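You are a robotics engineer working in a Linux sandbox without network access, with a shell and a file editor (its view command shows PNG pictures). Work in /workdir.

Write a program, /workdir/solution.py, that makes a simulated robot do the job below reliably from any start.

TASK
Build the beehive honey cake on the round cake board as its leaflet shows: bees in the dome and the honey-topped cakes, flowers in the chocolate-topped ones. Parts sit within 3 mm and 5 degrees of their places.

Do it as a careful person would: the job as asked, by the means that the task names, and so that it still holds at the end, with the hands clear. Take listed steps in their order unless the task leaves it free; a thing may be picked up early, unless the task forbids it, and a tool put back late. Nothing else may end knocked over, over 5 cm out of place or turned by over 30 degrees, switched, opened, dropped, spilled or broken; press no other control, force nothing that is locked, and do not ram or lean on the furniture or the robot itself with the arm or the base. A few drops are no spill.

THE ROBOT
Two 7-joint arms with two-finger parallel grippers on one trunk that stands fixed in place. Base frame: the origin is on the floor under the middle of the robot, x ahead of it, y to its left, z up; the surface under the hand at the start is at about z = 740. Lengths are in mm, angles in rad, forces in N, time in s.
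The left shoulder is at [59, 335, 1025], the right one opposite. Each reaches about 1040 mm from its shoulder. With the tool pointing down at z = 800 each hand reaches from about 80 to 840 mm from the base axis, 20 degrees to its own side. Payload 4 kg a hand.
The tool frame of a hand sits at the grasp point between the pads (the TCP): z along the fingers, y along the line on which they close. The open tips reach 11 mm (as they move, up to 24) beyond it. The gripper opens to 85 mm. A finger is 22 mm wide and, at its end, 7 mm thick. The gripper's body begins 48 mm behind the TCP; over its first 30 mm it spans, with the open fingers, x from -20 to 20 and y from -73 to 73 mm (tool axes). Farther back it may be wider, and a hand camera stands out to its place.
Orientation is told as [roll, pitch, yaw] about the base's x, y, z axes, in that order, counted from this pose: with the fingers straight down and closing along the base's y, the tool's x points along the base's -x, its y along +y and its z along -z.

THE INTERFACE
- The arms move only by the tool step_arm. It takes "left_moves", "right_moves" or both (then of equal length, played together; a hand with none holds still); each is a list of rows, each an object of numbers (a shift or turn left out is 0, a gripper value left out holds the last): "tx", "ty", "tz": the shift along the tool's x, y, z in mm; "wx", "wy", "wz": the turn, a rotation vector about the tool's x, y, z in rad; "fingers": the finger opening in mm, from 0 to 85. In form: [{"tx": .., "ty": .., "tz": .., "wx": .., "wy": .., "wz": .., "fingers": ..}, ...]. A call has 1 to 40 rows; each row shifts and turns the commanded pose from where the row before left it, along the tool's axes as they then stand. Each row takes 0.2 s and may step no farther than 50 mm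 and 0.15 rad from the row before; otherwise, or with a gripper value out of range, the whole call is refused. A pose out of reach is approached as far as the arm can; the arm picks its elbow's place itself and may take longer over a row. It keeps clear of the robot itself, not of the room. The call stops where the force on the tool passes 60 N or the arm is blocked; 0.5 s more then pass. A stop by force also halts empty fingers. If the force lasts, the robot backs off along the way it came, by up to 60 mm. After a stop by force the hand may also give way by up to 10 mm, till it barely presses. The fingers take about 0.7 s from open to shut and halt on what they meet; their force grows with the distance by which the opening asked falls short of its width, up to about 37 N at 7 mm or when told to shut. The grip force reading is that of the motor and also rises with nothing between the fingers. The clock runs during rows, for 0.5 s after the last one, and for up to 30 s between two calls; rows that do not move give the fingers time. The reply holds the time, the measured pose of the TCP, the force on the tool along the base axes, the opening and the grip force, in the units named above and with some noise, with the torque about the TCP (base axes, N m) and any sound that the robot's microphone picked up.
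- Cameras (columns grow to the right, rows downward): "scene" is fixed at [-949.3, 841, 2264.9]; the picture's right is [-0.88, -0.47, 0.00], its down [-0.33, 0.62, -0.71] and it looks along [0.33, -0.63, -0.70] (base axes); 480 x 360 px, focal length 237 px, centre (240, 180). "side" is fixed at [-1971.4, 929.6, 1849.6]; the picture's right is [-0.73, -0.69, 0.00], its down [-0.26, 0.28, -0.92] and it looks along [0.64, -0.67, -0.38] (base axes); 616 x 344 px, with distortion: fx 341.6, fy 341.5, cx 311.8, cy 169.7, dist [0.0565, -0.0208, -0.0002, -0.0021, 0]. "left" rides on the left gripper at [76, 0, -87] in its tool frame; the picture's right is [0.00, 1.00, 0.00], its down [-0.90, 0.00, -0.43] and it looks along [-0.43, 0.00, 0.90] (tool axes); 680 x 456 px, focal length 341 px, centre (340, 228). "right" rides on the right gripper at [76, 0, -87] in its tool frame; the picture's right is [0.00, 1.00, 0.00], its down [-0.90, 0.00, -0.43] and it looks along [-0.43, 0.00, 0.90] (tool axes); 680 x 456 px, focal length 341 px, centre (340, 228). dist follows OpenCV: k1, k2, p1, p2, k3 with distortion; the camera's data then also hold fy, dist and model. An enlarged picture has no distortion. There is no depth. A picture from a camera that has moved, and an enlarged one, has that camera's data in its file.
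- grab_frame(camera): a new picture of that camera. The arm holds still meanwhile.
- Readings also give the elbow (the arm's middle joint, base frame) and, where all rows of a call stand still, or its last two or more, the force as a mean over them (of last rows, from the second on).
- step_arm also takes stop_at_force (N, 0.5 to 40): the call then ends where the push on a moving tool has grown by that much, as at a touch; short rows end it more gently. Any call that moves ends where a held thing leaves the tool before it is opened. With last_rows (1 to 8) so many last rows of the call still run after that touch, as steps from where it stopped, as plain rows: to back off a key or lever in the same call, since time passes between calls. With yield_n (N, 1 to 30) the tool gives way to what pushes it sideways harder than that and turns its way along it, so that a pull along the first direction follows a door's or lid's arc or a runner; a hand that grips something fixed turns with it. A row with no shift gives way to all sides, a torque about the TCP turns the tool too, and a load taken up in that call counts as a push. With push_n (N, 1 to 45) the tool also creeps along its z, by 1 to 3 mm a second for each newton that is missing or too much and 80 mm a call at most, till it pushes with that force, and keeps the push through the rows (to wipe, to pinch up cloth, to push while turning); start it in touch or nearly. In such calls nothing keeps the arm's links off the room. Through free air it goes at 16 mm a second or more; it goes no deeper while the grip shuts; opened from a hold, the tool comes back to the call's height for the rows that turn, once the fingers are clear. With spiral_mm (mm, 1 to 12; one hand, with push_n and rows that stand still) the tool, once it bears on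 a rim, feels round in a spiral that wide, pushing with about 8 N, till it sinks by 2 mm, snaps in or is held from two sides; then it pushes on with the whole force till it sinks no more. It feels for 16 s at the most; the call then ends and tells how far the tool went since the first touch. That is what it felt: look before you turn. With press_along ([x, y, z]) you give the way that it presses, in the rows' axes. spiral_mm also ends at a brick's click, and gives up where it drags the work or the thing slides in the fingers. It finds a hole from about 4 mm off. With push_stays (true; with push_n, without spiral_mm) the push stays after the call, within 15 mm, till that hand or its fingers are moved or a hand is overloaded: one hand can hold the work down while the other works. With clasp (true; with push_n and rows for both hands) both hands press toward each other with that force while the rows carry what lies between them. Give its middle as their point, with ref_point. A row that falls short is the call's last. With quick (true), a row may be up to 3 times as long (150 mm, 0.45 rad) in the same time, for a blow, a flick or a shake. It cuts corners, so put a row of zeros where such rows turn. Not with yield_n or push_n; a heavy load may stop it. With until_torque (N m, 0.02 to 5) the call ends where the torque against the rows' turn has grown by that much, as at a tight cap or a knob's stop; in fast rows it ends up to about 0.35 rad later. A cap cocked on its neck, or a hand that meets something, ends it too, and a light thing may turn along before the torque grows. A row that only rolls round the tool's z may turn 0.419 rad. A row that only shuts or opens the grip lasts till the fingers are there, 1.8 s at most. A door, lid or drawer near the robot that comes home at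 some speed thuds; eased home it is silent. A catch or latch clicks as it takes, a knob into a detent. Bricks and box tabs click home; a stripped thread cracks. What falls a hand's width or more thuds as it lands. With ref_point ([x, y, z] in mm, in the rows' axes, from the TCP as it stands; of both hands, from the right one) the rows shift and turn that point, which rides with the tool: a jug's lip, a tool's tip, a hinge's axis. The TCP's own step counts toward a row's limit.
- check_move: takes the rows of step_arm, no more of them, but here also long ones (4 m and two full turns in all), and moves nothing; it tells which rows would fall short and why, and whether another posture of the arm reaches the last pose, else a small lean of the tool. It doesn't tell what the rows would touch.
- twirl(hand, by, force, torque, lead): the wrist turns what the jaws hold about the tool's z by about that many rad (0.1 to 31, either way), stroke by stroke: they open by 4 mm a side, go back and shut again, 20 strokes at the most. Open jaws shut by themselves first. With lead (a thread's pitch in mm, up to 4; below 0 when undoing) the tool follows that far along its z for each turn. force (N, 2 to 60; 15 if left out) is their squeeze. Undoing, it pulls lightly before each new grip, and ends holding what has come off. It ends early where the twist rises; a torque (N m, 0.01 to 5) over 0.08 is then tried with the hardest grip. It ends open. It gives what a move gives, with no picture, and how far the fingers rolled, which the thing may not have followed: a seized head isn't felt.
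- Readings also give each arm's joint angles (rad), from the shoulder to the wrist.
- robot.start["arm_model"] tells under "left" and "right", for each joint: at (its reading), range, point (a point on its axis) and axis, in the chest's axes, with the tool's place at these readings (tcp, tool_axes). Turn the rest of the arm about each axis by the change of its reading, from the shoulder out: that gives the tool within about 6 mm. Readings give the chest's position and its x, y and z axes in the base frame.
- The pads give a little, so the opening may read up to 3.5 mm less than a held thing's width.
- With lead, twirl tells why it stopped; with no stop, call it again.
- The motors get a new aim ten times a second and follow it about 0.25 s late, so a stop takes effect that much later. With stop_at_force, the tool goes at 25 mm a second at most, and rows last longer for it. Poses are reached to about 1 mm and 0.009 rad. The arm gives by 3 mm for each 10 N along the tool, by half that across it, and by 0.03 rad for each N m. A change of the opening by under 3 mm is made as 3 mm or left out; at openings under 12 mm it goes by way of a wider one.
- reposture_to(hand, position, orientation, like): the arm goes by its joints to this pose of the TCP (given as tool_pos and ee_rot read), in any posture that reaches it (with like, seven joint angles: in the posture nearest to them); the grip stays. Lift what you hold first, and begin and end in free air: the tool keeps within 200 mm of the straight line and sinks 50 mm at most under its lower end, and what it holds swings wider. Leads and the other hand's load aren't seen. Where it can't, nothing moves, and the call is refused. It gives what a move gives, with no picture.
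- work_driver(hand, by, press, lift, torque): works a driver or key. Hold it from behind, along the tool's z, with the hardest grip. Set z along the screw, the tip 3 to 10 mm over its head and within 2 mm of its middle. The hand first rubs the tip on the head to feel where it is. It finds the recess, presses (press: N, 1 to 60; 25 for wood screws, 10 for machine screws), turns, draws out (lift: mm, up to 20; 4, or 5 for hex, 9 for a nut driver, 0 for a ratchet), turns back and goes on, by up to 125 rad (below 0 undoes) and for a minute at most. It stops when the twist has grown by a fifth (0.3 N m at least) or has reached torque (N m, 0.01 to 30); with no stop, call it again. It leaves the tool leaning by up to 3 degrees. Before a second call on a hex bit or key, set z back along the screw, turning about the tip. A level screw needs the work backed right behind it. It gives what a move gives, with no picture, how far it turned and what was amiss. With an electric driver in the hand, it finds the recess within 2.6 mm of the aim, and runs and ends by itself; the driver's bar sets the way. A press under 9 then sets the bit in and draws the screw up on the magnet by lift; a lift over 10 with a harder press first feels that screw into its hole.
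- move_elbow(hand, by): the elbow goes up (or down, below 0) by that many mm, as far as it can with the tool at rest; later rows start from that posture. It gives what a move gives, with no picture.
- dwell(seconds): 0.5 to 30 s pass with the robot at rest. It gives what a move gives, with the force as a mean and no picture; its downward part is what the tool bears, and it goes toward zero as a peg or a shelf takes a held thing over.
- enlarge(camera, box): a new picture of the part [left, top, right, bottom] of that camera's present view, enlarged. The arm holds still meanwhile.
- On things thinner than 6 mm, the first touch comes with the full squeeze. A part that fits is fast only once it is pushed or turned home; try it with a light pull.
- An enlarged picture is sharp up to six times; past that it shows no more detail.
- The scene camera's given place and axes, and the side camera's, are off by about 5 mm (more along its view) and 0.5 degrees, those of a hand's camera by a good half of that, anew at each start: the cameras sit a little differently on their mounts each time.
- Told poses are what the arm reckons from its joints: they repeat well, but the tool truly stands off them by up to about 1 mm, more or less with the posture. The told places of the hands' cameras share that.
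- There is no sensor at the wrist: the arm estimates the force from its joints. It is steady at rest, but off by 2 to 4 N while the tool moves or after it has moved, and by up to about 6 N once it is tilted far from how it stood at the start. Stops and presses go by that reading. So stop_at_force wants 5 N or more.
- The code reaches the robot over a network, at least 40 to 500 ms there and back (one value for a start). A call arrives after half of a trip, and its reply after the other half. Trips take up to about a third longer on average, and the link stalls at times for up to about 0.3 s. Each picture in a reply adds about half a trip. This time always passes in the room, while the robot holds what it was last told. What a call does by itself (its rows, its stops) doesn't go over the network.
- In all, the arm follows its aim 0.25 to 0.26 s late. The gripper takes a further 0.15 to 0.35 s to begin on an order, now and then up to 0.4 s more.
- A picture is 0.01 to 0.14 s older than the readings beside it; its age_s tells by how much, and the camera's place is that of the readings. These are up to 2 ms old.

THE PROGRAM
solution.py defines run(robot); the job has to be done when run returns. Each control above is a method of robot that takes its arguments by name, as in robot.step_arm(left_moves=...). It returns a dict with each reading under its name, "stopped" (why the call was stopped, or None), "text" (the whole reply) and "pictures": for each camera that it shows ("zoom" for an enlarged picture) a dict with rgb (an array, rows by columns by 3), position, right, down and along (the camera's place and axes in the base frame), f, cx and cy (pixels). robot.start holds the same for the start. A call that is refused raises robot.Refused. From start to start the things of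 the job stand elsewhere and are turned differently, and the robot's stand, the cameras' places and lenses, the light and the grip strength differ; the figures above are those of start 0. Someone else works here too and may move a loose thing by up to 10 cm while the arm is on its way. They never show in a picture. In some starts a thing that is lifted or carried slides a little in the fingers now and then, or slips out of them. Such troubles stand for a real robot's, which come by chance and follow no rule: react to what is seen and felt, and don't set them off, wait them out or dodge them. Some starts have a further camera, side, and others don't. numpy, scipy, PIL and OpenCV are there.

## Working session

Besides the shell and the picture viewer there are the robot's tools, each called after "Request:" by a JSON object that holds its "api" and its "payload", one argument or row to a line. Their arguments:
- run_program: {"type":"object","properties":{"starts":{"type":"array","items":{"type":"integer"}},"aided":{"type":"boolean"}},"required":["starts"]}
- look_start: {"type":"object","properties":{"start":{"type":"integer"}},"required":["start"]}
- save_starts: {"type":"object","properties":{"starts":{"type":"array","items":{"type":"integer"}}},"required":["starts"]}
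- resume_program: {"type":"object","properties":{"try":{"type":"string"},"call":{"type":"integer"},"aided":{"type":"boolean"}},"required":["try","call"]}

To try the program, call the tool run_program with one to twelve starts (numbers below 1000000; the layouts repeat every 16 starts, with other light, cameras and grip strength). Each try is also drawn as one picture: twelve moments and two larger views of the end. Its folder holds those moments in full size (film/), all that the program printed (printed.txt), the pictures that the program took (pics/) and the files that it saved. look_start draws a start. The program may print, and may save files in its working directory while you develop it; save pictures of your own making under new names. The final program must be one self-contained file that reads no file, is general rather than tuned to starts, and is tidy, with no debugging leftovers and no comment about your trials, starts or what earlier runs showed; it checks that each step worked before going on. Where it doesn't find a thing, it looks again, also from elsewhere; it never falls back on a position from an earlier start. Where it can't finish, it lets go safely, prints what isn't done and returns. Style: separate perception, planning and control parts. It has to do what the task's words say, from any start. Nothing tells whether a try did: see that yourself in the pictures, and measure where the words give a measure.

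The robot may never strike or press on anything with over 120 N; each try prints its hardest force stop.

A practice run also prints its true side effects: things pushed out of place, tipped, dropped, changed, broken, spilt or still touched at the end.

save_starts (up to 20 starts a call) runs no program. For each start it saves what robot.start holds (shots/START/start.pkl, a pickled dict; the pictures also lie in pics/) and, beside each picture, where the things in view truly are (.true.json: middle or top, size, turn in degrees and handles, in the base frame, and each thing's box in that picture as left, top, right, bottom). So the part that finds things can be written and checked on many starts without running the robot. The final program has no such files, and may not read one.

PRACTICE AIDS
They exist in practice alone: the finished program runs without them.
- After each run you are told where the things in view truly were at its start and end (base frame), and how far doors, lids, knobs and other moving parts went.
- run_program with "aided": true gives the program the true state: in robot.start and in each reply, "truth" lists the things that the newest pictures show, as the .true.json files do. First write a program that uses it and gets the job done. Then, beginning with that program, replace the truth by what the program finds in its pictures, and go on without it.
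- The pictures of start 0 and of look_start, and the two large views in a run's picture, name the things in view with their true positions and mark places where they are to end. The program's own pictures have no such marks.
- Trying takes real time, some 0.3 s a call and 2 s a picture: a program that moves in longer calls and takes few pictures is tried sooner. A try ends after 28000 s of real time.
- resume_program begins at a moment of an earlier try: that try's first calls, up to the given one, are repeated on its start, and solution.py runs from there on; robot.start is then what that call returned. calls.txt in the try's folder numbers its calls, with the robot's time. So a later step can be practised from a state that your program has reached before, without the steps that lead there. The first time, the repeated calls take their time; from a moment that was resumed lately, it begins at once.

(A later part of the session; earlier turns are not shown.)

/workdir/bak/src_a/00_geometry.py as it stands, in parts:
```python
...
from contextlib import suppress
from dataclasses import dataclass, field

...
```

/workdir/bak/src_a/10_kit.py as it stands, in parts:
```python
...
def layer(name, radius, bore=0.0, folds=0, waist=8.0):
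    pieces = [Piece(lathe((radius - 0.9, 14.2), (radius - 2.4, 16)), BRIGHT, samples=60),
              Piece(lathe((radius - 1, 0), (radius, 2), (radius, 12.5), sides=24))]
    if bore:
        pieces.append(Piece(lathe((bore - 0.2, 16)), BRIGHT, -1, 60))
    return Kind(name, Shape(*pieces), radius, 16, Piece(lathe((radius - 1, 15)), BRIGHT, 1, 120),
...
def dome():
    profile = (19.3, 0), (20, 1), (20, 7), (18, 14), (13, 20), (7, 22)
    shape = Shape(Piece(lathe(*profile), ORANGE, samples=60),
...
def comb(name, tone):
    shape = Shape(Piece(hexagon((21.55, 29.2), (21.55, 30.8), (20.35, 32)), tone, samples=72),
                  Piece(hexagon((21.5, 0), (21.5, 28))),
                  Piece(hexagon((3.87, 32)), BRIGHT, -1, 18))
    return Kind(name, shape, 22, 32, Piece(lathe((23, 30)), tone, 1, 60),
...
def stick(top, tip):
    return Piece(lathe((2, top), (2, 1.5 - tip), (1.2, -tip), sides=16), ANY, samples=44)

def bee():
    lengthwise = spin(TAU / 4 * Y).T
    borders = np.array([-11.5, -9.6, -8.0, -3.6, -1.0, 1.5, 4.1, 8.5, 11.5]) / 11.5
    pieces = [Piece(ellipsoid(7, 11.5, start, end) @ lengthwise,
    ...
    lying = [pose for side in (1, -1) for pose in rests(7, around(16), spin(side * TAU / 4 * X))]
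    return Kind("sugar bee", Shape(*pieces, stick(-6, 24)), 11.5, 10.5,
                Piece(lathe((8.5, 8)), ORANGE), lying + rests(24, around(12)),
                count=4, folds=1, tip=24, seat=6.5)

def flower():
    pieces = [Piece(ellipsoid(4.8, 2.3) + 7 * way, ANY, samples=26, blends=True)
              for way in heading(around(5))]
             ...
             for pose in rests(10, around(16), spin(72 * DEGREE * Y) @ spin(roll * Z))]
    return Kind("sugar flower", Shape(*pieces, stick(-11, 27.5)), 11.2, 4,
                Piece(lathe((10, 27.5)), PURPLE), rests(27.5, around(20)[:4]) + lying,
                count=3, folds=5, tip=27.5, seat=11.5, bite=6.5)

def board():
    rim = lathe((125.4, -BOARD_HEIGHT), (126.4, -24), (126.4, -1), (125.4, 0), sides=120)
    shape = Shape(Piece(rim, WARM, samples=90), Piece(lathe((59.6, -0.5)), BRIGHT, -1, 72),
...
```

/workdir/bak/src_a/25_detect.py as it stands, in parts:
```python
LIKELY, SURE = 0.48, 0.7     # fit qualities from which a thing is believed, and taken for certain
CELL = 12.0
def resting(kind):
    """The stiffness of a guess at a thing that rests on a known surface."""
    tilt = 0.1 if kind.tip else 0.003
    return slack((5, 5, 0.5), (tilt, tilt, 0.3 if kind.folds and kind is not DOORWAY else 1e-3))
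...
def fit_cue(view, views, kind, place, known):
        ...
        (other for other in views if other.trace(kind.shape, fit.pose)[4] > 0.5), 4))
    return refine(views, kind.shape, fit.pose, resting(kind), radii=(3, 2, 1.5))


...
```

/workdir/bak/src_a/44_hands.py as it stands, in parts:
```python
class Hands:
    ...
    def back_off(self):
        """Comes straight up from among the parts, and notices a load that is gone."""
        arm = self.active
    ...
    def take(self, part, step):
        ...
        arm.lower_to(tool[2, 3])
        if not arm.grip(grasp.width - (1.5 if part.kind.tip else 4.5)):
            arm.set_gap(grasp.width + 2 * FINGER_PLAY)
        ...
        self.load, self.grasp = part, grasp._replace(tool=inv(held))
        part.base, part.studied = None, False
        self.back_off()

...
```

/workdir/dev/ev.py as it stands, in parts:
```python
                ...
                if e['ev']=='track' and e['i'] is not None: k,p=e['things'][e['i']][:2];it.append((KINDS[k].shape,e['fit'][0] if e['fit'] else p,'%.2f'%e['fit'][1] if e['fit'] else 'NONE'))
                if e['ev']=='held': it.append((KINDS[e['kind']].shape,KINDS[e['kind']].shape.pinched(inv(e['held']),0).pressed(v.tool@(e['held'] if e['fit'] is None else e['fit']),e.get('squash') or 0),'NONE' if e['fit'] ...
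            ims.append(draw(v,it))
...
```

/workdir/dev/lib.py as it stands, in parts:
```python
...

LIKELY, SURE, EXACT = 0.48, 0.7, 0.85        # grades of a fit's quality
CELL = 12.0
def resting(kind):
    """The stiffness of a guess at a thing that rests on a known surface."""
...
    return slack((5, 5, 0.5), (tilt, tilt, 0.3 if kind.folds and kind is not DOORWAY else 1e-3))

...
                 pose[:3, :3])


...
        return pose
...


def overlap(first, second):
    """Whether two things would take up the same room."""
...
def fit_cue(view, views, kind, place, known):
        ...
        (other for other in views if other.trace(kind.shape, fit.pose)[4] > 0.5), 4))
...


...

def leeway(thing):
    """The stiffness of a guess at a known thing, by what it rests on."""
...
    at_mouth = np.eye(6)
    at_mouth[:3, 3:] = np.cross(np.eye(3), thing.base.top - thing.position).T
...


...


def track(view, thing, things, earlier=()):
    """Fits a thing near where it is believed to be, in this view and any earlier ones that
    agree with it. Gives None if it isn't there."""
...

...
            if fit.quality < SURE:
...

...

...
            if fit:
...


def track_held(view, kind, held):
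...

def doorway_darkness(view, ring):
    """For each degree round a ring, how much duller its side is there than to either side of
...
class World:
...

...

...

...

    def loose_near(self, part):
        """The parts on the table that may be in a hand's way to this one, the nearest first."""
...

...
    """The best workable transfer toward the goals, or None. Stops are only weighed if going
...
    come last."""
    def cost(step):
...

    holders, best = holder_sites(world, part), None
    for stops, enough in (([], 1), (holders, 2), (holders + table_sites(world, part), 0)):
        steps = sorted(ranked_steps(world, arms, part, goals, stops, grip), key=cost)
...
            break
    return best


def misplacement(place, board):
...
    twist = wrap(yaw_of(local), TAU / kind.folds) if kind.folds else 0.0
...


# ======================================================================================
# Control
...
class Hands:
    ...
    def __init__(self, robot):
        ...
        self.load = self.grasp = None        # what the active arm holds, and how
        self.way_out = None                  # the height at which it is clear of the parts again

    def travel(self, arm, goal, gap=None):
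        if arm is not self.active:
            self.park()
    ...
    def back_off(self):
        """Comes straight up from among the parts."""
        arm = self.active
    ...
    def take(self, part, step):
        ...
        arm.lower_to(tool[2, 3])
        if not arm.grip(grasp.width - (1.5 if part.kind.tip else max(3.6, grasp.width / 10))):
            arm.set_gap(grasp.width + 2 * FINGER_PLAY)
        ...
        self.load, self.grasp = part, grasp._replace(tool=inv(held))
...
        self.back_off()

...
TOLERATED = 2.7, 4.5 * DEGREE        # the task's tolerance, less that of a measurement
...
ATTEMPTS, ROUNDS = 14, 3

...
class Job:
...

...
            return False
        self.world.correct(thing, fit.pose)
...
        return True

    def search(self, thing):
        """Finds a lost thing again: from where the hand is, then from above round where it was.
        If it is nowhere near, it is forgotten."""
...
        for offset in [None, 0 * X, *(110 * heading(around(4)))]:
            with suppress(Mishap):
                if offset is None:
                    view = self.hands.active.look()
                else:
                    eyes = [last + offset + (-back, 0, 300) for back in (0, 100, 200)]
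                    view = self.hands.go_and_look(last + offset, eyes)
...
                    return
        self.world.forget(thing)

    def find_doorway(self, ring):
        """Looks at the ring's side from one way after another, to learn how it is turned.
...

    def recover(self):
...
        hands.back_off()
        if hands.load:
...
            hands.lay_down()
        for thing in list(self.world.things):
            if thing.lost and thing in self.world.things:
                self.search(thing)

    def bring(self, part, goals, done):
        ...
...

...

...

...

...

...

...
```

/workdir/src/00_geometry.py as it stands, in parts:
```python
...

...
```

View /workdir/view/a.png

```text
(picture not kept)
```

```bash
cd /workdir; python3 - <<'EOF'
from dev.sub import *
sub('10','''        self.hull = Piece(cloud[np.unique(np.argmax(self.WAYS @ cloud.T, axis=1))])
''','''        self.hull = Piece(cloud[np.unique(np.argmax(self.WAYS @ cloud.T, axis=1))])
        self.pinch, self.squash = np.eye(4), 0.0

    def pinched(self, tool, squash):
        """The shape as a hand at that pose in its frame narrows it, by about that share."""
        shape = copy.copy(self)
        shape.pinch, shape.squash = tool, squash
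        return shape

    def pressed(self, pose, squash):
        """The pose with the narrowing worked into it."""
        return pose @ self.pinch @ np.diag([1, 1 - squash, 1, 1]) @ inv(self.pinch)
''')
sub('10','lathe((radius - 0.9, 14.2), (radius - 2.4, 16))','lathe((radius - 1.05, 14.35), (radius - 2.4, 16))')
sub('10','lathe((bore - 0.2, 16))','lathe((bore - 0.12, 15.8))')
between('10','    profile = (19.3, 0)','    return Kind("dome"','''    arc = np.linspace(0, 1.32, 9)
    skin = lathe((19.3, 0), (20, 2), *zip(20 * np.cos(arc), 8 + 14.15 * np.sin(arc)), sides=48)
    shape = Shape(Piece(skin, ORANGE, samples=60), Piece(lathe((4.15, 21.7)), BRIGHT, -1, 16),
                  Piece(lathe((2.73, 20.1)), BRIGHT, -1, 16))
''')
sub('10','hexagon((21.55, 29.2), (21.55, 30.8), (20.35, 32))','hexagon((21.66, 29), (21.66, 30.65), (20.35, 32))')
sub('10','hexagon((21.5, 0), (21.5, 28))','hexagon((21.6, 0), (21.6, 28))')
sub('10','hexagon((3.87, 32))','hexagon((3.95, 31.8))')
sub('10','(1.2, -tip), sides=16), ANY, samples=44)','(0.8, -tip), sides=16), ANY, samples=44)')
between('10','    borders = np.array([-11.5','    lying = [pose for side','''    borders = np.array([-11.45, -9.3, -7.6, -2.93, -0.4, 2.26, 4.7, 8.83, 11.45]) / 11.45
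    pieces = [Piece(ellipsoid(6.92, 11.45, start, end) @ lengthwise,
                    *((BRIGHT, -1) if i % 2 else (ORANGE, 1)), samples=20)
              for i, (start, end) in enumerate(zip(borders, borders[1:]))]
    wing = apply(frame((-1.75, 3.65, 8.1), spin(-0.254 * Z) @ spin(0.27 * Y) @ spin(0.574 * X)),
                 ellipsoid(1, 1) * (6.12, 3.33, 0.7))
    pieces += [Piece(wing * (1, side, 1), ANY, samples=28) for side in (1, -1)]
''')
sub('10','stick(-6, 24)','stick(-6, 23.8)')
sub('10','tip=24, seat=6.5','tip=24, seat=6')
between('10','    pieces = [Piece(ellipsoid(4.8, 2.3)','    lying = [pose for roll','''    petal = apply(frame(6.82 * X, spin(-0.2 * Y)), ellipsoid(1, 1) * (5.12, 4.54, 2.44))
    pieces = [Piece(petal @ spin(yaw * Z), ANY, samples=26, blends=True) for yaw in around(5)]
    pieces += [Piece(ellipsoid(3.52, 2.35) + 1.93 * Z, ORANGE, samples=20),
               Piece(lathe((7.7, -1.5), (7.7, -8.66), (5, -10.5), sides=24), ANY, samples=36)]
''')
sub('10','stick(-11, 27.5)','stick(-10, 27.7)')
sub('10','rests(27.5, around','rests(27.7, around')
sub('10','tip=27.5, seat=11.5','tip=27.7, seat=10.5')
between('10','    rim = lathe((125.4','    return Kind("board"','''    rim = lathe((125.1, -BOARD_HEIGHT), (126.1, -24), (126.1, -1), (125.1, 0), sides=120)
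    shape = Shape(Piece(rim, WARM, samples=90), Piece(lathe((60.2, -0.6)), BRIGHT, -1, 72),
                  *(Piece(hexagon((23.3, -1.2)) + POCKET_CIRCLE * way, BRIGHT, -1, 36)
                    for way in heading(around(6))))
''')
sub('10','''    lost: bool = False       # whether it has to be searched for
''','''    lost: bool = False       # whether it has to be searched for
    pinch: np.ndarray = None  # the pose, in its frame, of the hand that last held it
''')
between('20','def pressed(view','def refine','')
sub('20','radii=(2.5, 1.5, 1.0, 0.7, 0.7), squash=0.0):','radii=(2.5, 1.5, 1.0, 0.7, 0.7)):')
sub('20','''    If a squash is guessed, that is fitted too."""
    guess, tool, quality, seen = pose, views[0].tool, 0.0, 0.0''','''    A pinched shape's squash is fitted too."""
    guess, squash, quality, seen = pose, shape.squash, 0.0, 0.0''')
sub('20','''        drawn = pressed(views[0], squash) @ pose
        found =''','''        drawn, tool = shape.pressed(pose, squash), pose @ shape.pinch
        found =''')
sub('20','drawn = pressed(views[0], squash) @ pose','drawn = shape.pressed(pose, squash)')
sub('20','def sweep(view, shape, poses, radius, squash):','def sweep(view, shape, poses, radius):')
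sub('20','pressed(view, squash) @ pose)','shape.pressed(pose, shape.squash))')
sub('20','plane=Z, squash=0.0):','plane=Z):')
sub('20','poses, radius, squash)[:keep]','poses, radius)[:keep]')
sub('20','stiffness, squash=squash))','stiffness))')
sub('25','LIKELY, SURE = 0.48, 0.7     # fit qualities from which a thing is believed, and taken for certain','LIKELY, SURE, EXACT = 0.48, 0.7, 0.85        # grades of a fit\'s quality')
sub('25','tilt = 0.1 if kind.tip else 0.003','tilt = 0.06 if kind.tip else 0.003')
sub('25','def overlap(first','''def unbound(kind, pose):
    """The stiffness of a guess at a thing that may lean on anything."""
    return slack((8, 8, 8), (0.3, 0.3, 0.3 if kind.folds and kind is not DOORWAY else 1e-3),
                 pose[:3, :3])


def settled(kind, pose, z):
    """A measured pose made to rest at that height, and level if a cake's, where it nearly does."""
    if abs(pose[2, 3] - z) > 2 or not kind.tip and tilt_of(pose) > 2 * DEGREE:
        return pose
    return frame((*pose[:2, 3], z), pose[:3, :3] if kind.tip else spin(yaw_of(pose) * Z))


def overlap(first''')
sub('25','''    return refine(views, kind.shape, fit.pose, resting(kind), radii=(3, 2, 1.5))
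''','''    fit = refine(views or [view], kind.shape, fit.pose, resting(kind), radii=(3, 2, 1.5))
    z = min((pose[2, 3] for pose in poses), key=lambda z: abs(z - fit.pose[2, 3]))
    return fit._replace(pose=settled(kind, fit.pose, z))
''')
between('27','def leeway(thing','def doorway_darkness','''def leeway(thing):
    """The stiffness of a guess at a known thing, by what it rests on."""
    if not thing.in_hole:
        is_level = thing.kind.tip or tilt_of(thing.pose) < 2 * DEGREE
        return resting(thing.kind) if is_level else unbound(thing.kind, thing.pose)
    at_mouth = np.eye(6)
    at_mouth[:3, 3:] = np.cross(np.eye(3), thing.base.top - thing.position).T
    return at_mouth.T @ slack((0.7, 0.7, 0.5), (0.015, 0.015, 0.3)) @ at_mouth


def any_lie(view, kind, point):
    """The best fit of a thing whose middle is near the point, however it is turned."""
    spacing = 0.5 if kind.tip else 0.3
    spins = around(round(12 / kind.folds)) / kind.folds if kind.folds and kind is not DOORWAY else [0]
    turns = [spin(tilt * way) @ spin(yaw * Z) for tilt in np.arange(0, 2.2 if kind.tip else 1.7, spacing)
             for way in heading(around(max(1, round(TAU * np.sin(tilt) / spacing)))) for yaw in spins]
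    poses = [frame(point - turn @ kind.middle, turn) for turn in turns]
    return locate(view, kind.shape, poses, 8 + kind.radius / 3, slack((8,) * 3, (0.3,) * 3), keep=8)


def track(view, thing, things, earlier=()):
    """Fits a thing near where it is believed to be, in this view and any earlier ones that
    agree with it. Gives None if it isn't there."""
    kind, view, guess = thing.kind, view.screened(thing, things), thing.pose

    def readings():
        """Fits with their shape and stiffness, from the likeliest story to the least likely."""
        shape, tied, free = kind.shape, leeway(thing), unbound(kind, guess)
        yield refine([view], shape, guess, tied), shape, tied
        if thing.pinch is not None and not kind.tip:
            shape = shape.pinched(thing.pinch, 0.03)
        yield locate(view, shape, [guess], 10, tied), shape, tied
        if kind.tip or kind.folds > 2 and kind is not BOARD:
            turned = [frame(thing.position, spin(yaw * Z) @ guess[:3, :3])
                      for yaw in around(24)[:24 // kind.folds + 1]]
            yield locate(view, shape, turned, 8, tied, keep=3), shape, tied
        if kind not in (BOARD, RACK):
            yield refine([view], shape, guess, free, (6, 4, 3, 2, 1.5, 1, 0.7)), shape, free
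            if fit.quality < SURE:
                yield any_lie(view, kind, apply(guess, kind.middle)), kind.shape, free

    fit = None
    for reading in readings():
        if not fit or reading[0].quality > fit.quality + 0.06:
            fit, shape, stiffness = reading
        if fit.quality > EXACT:
            break
    if fit.quality < (LIKELY if kind is BOARD else LIKELY + 0.1) or fit.seen < 0.15:
        return None
    if earlier:
        joint = refine([view, *earlier], shape, fit.pose, stiffness, radii=(1.5, 1.2, 0.8, 0.7))
        fit = joint if joint.quality > fit.quality - 0.12 else fit
    return fit._replace(pose=settled(kind, fit.pose, guess[2, 3]))


def track_held(view, kind, held):
    """The fit, in the tool frame, of a part last held at that pose; None if it isn't seen."""
    shape, pose = kind.shape.pinched(inv(held), 0.0 if kind.tip else 0.08), view.tool @ held
    stiffness = slack((1.5, 0.3, 0.7), (0.02, 0.06, 0.03), view.tool[:3, :3])
    if not kind.folds or kind is DOORWAY:
        stiffness = stiffness + slack((1e3,) * 3, (1e3, 1e3, 1e-3), pose[:3, :3])
    fit = refine([view], shape, pose, stiffness, (3, 2.5, 1.5, 1.0, 0.7, 0.7))
    if fit.quality < EXACT:
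        pivot = view.tool @ frame(held[:3, 3] if kind.tip else (fingertip(view.gap) - 5) * Z)
        slid = [shifted(pivot @ frame(rotation=spin(turn * Y)) @ inv(pivot) @ pose, -sink * Z)
                for sink in (0, 3, 6) for turn in np.arange(-5, 6) * (0.25 if kind.tip else 0.1)]
        other = locate(view, shape, slid, 8, stiffness / 9, keep=4)
        fit = other if other.quality > fit.quality + 0.05 else fit
    return fit._replace(pose=inv(view.tool) @ fit.pose) if fit.quality > LIKELY else None


''')
sub('10','''    @property
    def yaws(self):''','''    @property
    def middle(self):
        return (0 if self.tip else self.height / 2) * Z

    @property
    def yaws(self):''')
sub('10','''        return TABLE if self.base is None else self.base.top[2]

''','''        return TABLE if self.base is None else self.base.top[2]

    @property
    def in_hole(self):
        """Whether it is a topper that sits in the hole of a cake."""
        return bool(self.kind.tip and self.base and tilt_of(self.pose) < 0.2
                    and norm(self.position - self.base.top - self.kind.seat * Z) < 4)

''')
between('34','def plan_step(','def misplacement','''def plan_step(world, arms, part, goals, grip=None, made=(), failed=()):
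    """The best workable transfer toward the goals, or None. Stops are only weighed if going
    straight is awkward. Further stops after those made, and grasps like those that failed,
    come last."""
    def cost(step):
        alike = sum(norm(spin_vector(inv(other.grasp.tool) @ step.grasp.tool)) < 0.3 for other in failed)
        return step.cost + 1.5 * alike + len(made) * (step.site not in goals) + 0.4 * step.arm.at_home

    holders, best = holder_sites(world, part), None
    for stops, enough in (([], 1), (holders, 2), (holders + table_sites(world, part), 0)):
        steps = sorted(ranked_steps(world, arms, part, goals, stops, grip), key=cost)
        best = next((step for step in steps[:12] + steps[12::12] if (not best or cost(step) < cost(best))
                     and workable(world, part, step, grip is not None)), best)
        if best and cost(best) < enough * (STEP_COST + 1):
            break
    return best


''')
between('34','def misplacement',None,'''def misplacement(place, board):
    """How far (mm) and by what angle a place's part is off it; a topper, off its cake's hole."""
    kind, part = place.kind, place.part
    local = inv(board.pose) @ part.pose
    twist = wrap(yaw_of(local), TAU / kind.folds) if kind.folds else 0.0
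    wanted = apply(goal_site(place, board).poses[0], kind.middle)
    return norm(apply(part.pose, kind.middle) - wanted), np.hypot(tilt_of(local), twist)


''')
sub('32','''    def loose_near(self''','''    def under(self, thing):
        """The highest thing that lies beneath this one's middle; None for the table."""
        middle = apply(thing.pose, thing.kind.middle)
        below = [other for other in self.besides(thing)
                 if other.top[2] < middle[2] and not self.bears(thing, other)
                 and other.kind.shape.distance(other.pose, (*middle[:2], other.top[2] - 10)) < 0]
        return max(below, key=lambda other: other.top[2], default=None)

    def bears(self, base, thing):
        return thing.base is not None and (thing.base is base or self.bears(base, thing.base))

    def loose_near(self''')
sub('44','''        """Comes straight up from among the parts, and notices a load that is gone."""''','''        """Comes straight up from among the parts."""''')
sub('44','''        self.way_out = None
        if self.load and arm.grip_force < LEAST_GRIP / 2:
            self.check_load(arm.look(self.load_hull()))
''','''        self.way_out = None
''')
sub('44','(1.5 if part.kind.tip else 4.5)','(1.5 if part.kind.tip else max(3.6, grasp.width / 10))')
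sub('44','''        part.base, part.studied = None, False
''','''        part.base, part.studied, part.pinch = None, False, inv(held)
''')
between('50','    def search(self','    def find_doorway','''    def confirm(self, thing, pose, first):
        """Tells whether a close look, from another side than the first, shows the thing there."""
        away = unit((pose[:3, 3] - first.eye) * (1, 1, 0)) * 60
        eyes = [pose[:3, 3] + aside + (-back, 0, 190) for back in (0, 70, 140)
                for aside in (away, np.cross(away, Z), np.cross(Z, away))]
        found = replace(thing, pose=pose, base=None)
        view, others = self.hands.go_and_look(found.position, eyes, found.hull, 20), self.world.besides(thing)
        fit = track(view, found, others, [first.screened(found, others)])
        if not fit or fit.quality < SURE - 0.05 or any(
                overlap(Thing(thing.kind, fit.pose), other) for other in others if other.kind is thing.kind):
            return False
        self.world.correct(thing, fit.pose)
        thing.base, thing.studied, thing.lost = self.world.under(thing), False, False
        return True

    def search(self, thing):
        """Finds a lost thing again: from where the hand is, then from above round where it was.
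        If it is nowhere near, it is forgotten."""
        last = np.r_[thing.position[:2], TABLE]
        for offset in [None, 0 * X, *(110 * heading(around(4)))]:
            with suppress(Mishap):
                if offset is None:
                    view = self.hands.active.look()
                else:
                    eyes = [last + offset + (-back, 0, 300) for back in (0, 100, 200)]
                    view = self.hands.go_and_look(last + offset, eyes)
                if any(self.confirm(thing, pose, view)
                       for pose in sightings(view, thing, self.world.besides(thing))):
                    return
        self.world.forget(thing)

''')
sub('00','import dataclass, field','import dataclass, replace')
sub('27','def track_held','''def sightings(view, thing, others):
    """Poses at which the view may show a lost thing: on the table or on something near."""
    kind, below = thing.kind, [other for other in others if other.kind.radius > 15 and
                               flat_distance(other.position, thing.position) < other.kind.radius + 60]
    for floor in sorted({TABLE, *(round(other.top[2]) for other in below if kind is not BOARD)}):
        bases = [other for other in below if round(other.top[2]) == floor]
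        for found in detect([view], [kind], [other for other in others if other.top[2] > floor + 8
                                             or other.kind is kind], floor):
            if not bases or any(flat_distance(base.position, found.position) < base.kind.radius
                                for base in bases):
                keeps_yaw = not kind.folds or kind is DOORWAY
                yield level(found.position, yaw_of(thing.pose)) if keeps_yaw else found.pose
    for cake in below:
        if kind.tip and cake.kind in (HONEY, CHOCOLATE, DOME) and all(
                other.base is not cake for other in others):
            fit = track(view, Thing(kind, level(cake.top + kind.seat * Z), cake), others)
            if fit:
                yield fit.pose


def track_held''')
between('50','    def recover(self','    def set_aside','''    def recover(self):
        """Gets the hand clear, checks what it holds, and finds whatever is lost."""
        hands = self.hands
        hands.back_off()
        if hands.load:
            with suppress(Lost):
                hands.check_load(hands.active.look(hands.load_hull()))
        if hands.load and any(thing.lost for thing in self.world.things):
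            hands.lay_down()
        for thing in list(self.world.things):
            if thing.lost and thing in self.world.things:
                self.search(thing)

    def bring(self, part, goals, done):
        """Moves a part toward the goal sites, transfer by transfer, until it is seen to be done."""
        hands, made, failed = self.hands, [], []
        for _ in range(ATTEMPTS):
            step = None
            try:
                self.recover()
                if part not in self.world.things or not goals():
                    break
                if part.kind is DOORWAY and not part.studied and not hands.load:
                    self.find_doorway(part)
                if not hands.load and done():
                    return True
                grip = (hands.active, hands.grasp) if hands.load else None
                step = plan_step(self.world, hands.arms, part, goals(), grip, made, failed)
                if step:
                    if not hands.load:
                        hands.take(part, step)
                    hands.put(step)
                    made.append(step)
                elif hands.load:
                    hands.lay_down()
                elif not hands.active.at_home:
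                    hands.park()
                else:
                    break
            except Mishap as mishap:
                print(f"{part.kind.name}: {mishap}")
                if step and not isinstance(mishap, Lost):
                    failed.append(step)
        self.free_hand()
        return False

''')
between('50','    def fill(self','    def inspect','''    def fill(self, place):
        """Brings a part to the place: any that is free, after taking away what lies on it or in
        the place, and if need be the loose parts round it. Tells whether one is seen to sit there."""
        world = self.world

        def goals():
            ready = self.board and (not place.below or self.is_filled(place.below, BEARABLE))
            return [goal_site(place, self.board)] if ready else []

        def bring():
            in_the_way = [thing for site in goals() for thing in world.taking_up(place.part, site)]
            return (all(self.set_aside(thing) for thing in world.resting_on(place.part) + in_the_way)
                    and self.bring(place.part, goals, lambda: self.is_filled(place, AIMED_AT))
                    or self.is_filled(place))

        taken = [other.part for other in self.places
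                 if other is not place and self.is_filled(other, BEARABLE)]
        parts = [part for part in world.all_of(place.kind) if part not in taken]
        parts.sort(key=lambda part: (part is not place.part, not part.base, -world.room_around(part)))
        for place.part in parts:
            if bring():
                return True
        return bool(parts) and any(
            place.part in world.things and goals() and self.set_aside(other) and bring()
            for other in world.loose_near(place.part))

''')
sub('50','ATTEMPTS, ROUNDS','BEARABLE = 4.0, 10 * DEGREE          # work goes on atop a part that seems no farther off than this\nATTEMPTS, ROUNDS')
sub('32','''    def loose_near(self''','''    def taking_up(self, part, site):
        """The other things that lie where the part is to go."""
        return [thing for thing in self.resting_on(site.base) if thing is not part
                and flat_distance(thing.position, site.poses[0][:3, 3])
                < thing.kind.radius + part.kind.radius + 4]

    def loose_near(self''')
sub('dev/ev.py',"pressed(v,e.get('squash') or 0)@v.tool@(e['held'] if e['fit'] is None else e['fit'])","KINDS[e['kind']].shape.pinched(inv(e['held']),0).pressed(v.tool@(e['held'] if e['fit'] is None else e['fit']),e.get('squash') or 0)")
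EOF
python3 build.py dev/rec.py dev/log.py
cat > dev/q3.py <<'EOF'
# re-run track on recorded events, from the truth's z, and compare with truth
from dev.ba import *
import collections
def mid(kind,pose):
    h=kind.shape.cloud;return apply(pose,(h.min(0)+h.max(0))/2)
st=collections.defaultdict(list)
for run in sys.argv[1:]:
    R=Run(run)
    for e in events(run):
        t0=time.time()
        if e['ev']=='held':
            k=KINDS[e['kind']];v=R[e['pic']];f=track_held(v,k,e['held']);p0=v.tool@e['held'];f=f and f._replace(pose=v.tool@f.pose);key='held'
        elif e['i'] is not None:
            T=things_of(e['things']);t=T[e['i']];k=t.kind;v=R[e['pic']];p0=t.pose
            if t.in_hole: t.pose=level(t.base.top+k.seat*Z,yaw_of(t.pose))
            f=track(v,t,T);key='based' if t.base else 'table'
        else: continue
        u=truth_of(v,k,p0)
        if not u: continue
        near=norm(u['centre']-mid(k,p0))<15
        if not f or not near:
            if f or near: print(run,e['pic'],k.name,key,'MISS' if near else 'FALSE %.2f'%f.quality,u['tilt'])
            continue
        d=mid(k,f.pose)-u['centre'];dt=np.degrees(tilt_of(f.pose))-u['tilt']
        dy=np.degrees(wrap(np.arctan2(f.pose[1,0],f.pose[0,0])-u['yaw']*DEGREE,TAU/k.folds)) if k.folds and k is not DOORWAY else 0
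        if norm(d)>2.5 or abs(dt)>4 or abs(dy)>3: print(run,e['pic'],k.name,key,'q %.2f'%f.quality,d,'tilt %d %+.1f yaw %+.1f'%(u['tilt'],dt,dy))
        else: st[k.name[:9],key].append([*d,dt,dy,f.quality,time.time()-t0])
for k,a in sorted(st.items()):
    a=np.array(a);print('%-10s%-6s n%3d'%(*k,len(a)),'rms',np.sqrt((a[:,:5]**2).mean(0)).round(1),'z %+.1f q %.2f min %.2f t %.1f'%(a[:,2].mean(),a[:,5].mean(),a[:,5].min(),a[:,6].max()))
EOF
python3 -m dev.q3 013_start2
```

```text
013_start2 81 dome held q 0.77 [-4.51 -2.33 -8.92] tilt 1 +1.9 yaw +0.0
013_start2 130 sugar bee held q 0.85 [-0.09  1.6  -2.35] tilt 6 -1.5 yaw +0.5
013_start2 131 sugar bee held q 0.82 [-0.5   0.87 -2.61] tilt 6 +0.5 yaw +0.3
013_start2 132 sugar bee based MISS 44
013_start2 146 dome based q 0.64 [ 0.15 -0.18 -0.82] tilt 0 +6.5 yaw +0.0
013_start2 147 sugar bee held q 0.54 [-8.64 -4.42 -5.98] tilt 19 -6.1 yaw +2.9
013_start2 147 dome based q 0.90 [-5.27 -0.36 -7.33] tilt 0 +110.4 yaw +0.0
013_start2 148 sugar bee held q 0.55 [-3.56 -3.9  -6.12] tilt 29 -15.2 yaw +0.5
013_start2 148 dome based q 0.85 [-0.5  -0.58  3.7 ] tilt 0 +5.0 yaw +0.0
013_start2 149 sugar bee based MISS 60
013_start2 151 sugar bee table FALSE 0.92 90
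013_start2 152 sugar bee table FALSE 0.89 90
013_start2 153 sugar bee held FALSE 0.93 60
013_start2 154 sugar bee held FALSE 0.93 90
013_start2 155 sugar bee table FALSE 0.92 90
013_start2 156 sugar bee table FALSE 0.98 90
013_start2 157 sugar bee table FALSE 0.98 90
013_start2 158 sugar bee held FALSE 0.93 60
013_start2 159 sugar bee held FALSE 0.90 60
013_start2 160 sugar bee based FALSE 0.90 60
013_start2 161 sugar bee based FALSE 0.91 60
013_start2 162 sugar bee based FALSE 0.94 60
013_start2 163 sugar bee held FALSE 0.98 60
013_start2 163 dome based q 0.59 [ 0.09 -0.16 -0.27] tilt 0 +5.3 yaw +0.0
013_start2 164 sugar bee held FALSE 0.97 57
013_start2 164 dome based MISS 1
013_start2 165 sugar bee based q 0.78 [-1.04  0.32 -3.13] tilt 98 -7.4 yaw -3.0
013_start2 166 sugar bee based q 0.87 [1.59 1.68 3.51] tilt 98 +34.3 yaw -0.9
013_start2 167 sugar bee based q 0.88 [1.7  1.91 3.85] tilt 98 +38.5 yaw -1.1
013_start2 168 sugar bee held q 0.79 [ 2.34  0.67 -6.94] tilt 98 -60.0 yaw -2.7
013_start2 169 sugar bee held q 0.73 [ 2.26  0.05 -7.7 ] tilt 95 -60.9 yaw -2.4
013_start2 170 sugar bee based q 0.71 [ 6.52  0.66 -7.16] tilt 91 -89.8 yaw -1.6
013_start2 171 sugar bee based q 0.77 [ 4.4   0.52 -6.91] tilt 91 -75.2 yaw -1.7
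013_start2 172 sugar bee based q 0.79 [ 0.08 -0.28  1.43] tilt 91 +16.2 yaw +0.2
013_start2 173 sugar bee held q 0.75 [ 0.83  1.06 -1.93] tilt 91 -11.0 yaw -4.4
013_start2 174 sugar bee held q 0.71 [ 2.79 -0.27 -6.97] tilt 87 -57.6 yaw -2.5
013_start2 175 sugar bee based q 0.71 [ 6.6  -0.13 -3.45] tilt 61 -60.8 yaw +0.1
013_start2 179 dome based q 0.99 [-2.38 -0.48 -0.06] tilt 0 +16.0 yaw +0.0
013_start2 183 sugar bee held q 0.79 [-0.25  1.44 -1.38] tilt 61 -1.5 yaw -3.3
013_start2 184 dome based q 0.85 [ 0.37 -0.43  3.28] tilt 0 +4.6 yaw +0.0
013_start2 232 sugar flower table FALSE 0.99 0
013_start2 233 sugar flower table FALSE 1.00 0
013_start2 234 sugar flower held FALSE 0.94 0
013_start2 235 sugar flower held FALSE 0.98 0
013_start2 236 sugar flower table FALSE 0.99 0
board     table  n 26 rms [0.4 0.4 0.6 0.  0.1] z -0.5 q 0.91 min 0.78 t 0.1
chocolate based  n 17 rms [0.4 0.4 0.8 0.  0.2] z +0.3 q 0.95 min 0.92 t 0.0
chocolate held   n  6 rms [0.3 0.4 0.7 0.5 0.3] z -0.4 q 0.96 min 0.94 t 0.0
chocolate table  n  6 rms [0.4 0.3 0.4 0.  0.3] z -0.0 q 0.96 min 0.94 t 0.0
dome      based  n 13 rms [0.4 0.4 0.7 0.3 0. ] z -0.1 q 0.85 min 0.78 t 0.1
dome      held   n  1 rms [0.  0.8 1.4 0.4 0. ] z -1.4 q 0.67 min 0.67 t 0.2
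dome      table  n  2 rms [0.3 0.5 0.7 0.  0. ] z -0.3 q 0.96 min 0.96 t 0.0
doorway l based  n  2 rms [0.8 0.4 0.1 0.  0. ] z -0.1 q 1.00 min 1.00 t 0.0
doorway l held   n  2 rms [0.3 0.7 0.4 0.  0. ] z +0.2 q 0.91 min 0.90 t 0.0
doorway l table  n  7 rms [0.3 0.4 0.1 0.  0. ] z -0.1 q 1.00 min 1.00 t 0.0
honey-top based  n  9 rms [0.4 0.6 0.8 0.  0.3] z +0.2 q 0.94 min 0.84 t 0.1
honey-top held   n  6 rms [0.5 0.6 1.1 0.8 0.4] z +0.8 q 0.95 min 0.85 t 0.2
honey-top table  n  6 rms [0.3 0.4 0.5 0.  0.1] z +0.4 q 0.96 min 0.88 t 0.0
medium la based  n  1 rms [0.1 0.3 0.2 0.  0. ] z -0.2 q 1.00 min 1.00 t 0.0
medium la held   n  2 rms [0.7 0.2 0.5 1.2 0. ] z -0.0 q 0.99 min 0.99 t 0.0
medium la table  n  2 rms [0.1 0.7 0.1 0.  0. ] z -0.0 q 1.00 min 1.00 t 0.0
narrow la based  n  1 rms [0.4 0.4 1.  0.  0. ] z -1.0 q 1.00 min 1.00 t 0.0
narrow la held   n  2 rms [0.1 0.1 0.4 0.6 0. ] z -0.4 q 0.96 min 0.93 t 0.0
narrow la table  n  2 rms [0.3 0.2 0.3 0.  0. ] z -0.2 q 1.00 min 1.00 t 0.0
solid lay based  n  1 rms [0.1 0.3 0.9 0.  0. ] z -0.9 q 1.00 min 1.00 t 0.0
solid lay held   n  2 rms [0.4 0.4 0.9 1.2 0. ] z -0.9 q 1.00 min 1.00 t 0.0
solid lay table  n  2 rms [0.3 0.2 0.3 0.  0. ] z -0.2 q 1.00 min 1.00 t 0.0
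sugar bee based  n 18 rms [0.3 0.3 0.5 0.5 0.7] z +0.2 q 0.93 min 0.86 t 7.0
sugar bee held   n 16 rms [0.4 0.8 0.8 0.9 1. ] z -0.2 q 0.92 min 0.79 t 0.5
sugar bee table  n 10 rms [0.8 0.8 0.2 0.4 0.4] z -0.1 q 0.97 min 0.93 t 0.0
sugar flo based  n 21 rms [0.4 0.8 1.4 0.4 0.2] z +1.4 q 0.98 min 0.96 t 0.0
sugar flo held   n 14 rms [0.7 1.  0.6 0.5 0.2] z -0.5 q 0.98 min 0.96 t 0.0
sugar flo table  n  2 rms [1.  0.2 0.2 0.1 0.2] z +0.2 q 0.99 min 0.99 t 0.0
wide laye based  n  1 rms [0.6 0.3 0.5 0.  0. ] z -0.5 q 1.00 min 1.00 t 0.0
wide laye held   n  2 rms [0.6 0.1 0.8 0.6 0. ] z -0.7 q 1.00 min 1.00 t 0.0
wide laye table  n  2 rms [0.4 0.5 0.4 0.  0. ] z +0.3 q 1.00 min 1.00 t 0.0
widest pl based  n  1 rms [0.4 0.5 0.4 0.  0. ] z -0.4 q 1.00 min 1.00 t 0.0
widest pl held   n  2 rms [0.5 0.2 0.1 0.3 0. ] z -0.1 q 1.00 min 1.00 t 0.0
widest pl table  n  2 rms [0.6 0.2 0.1 0.  0. ] z +0.1 q 1.00 min 1.00 t 0.0
```

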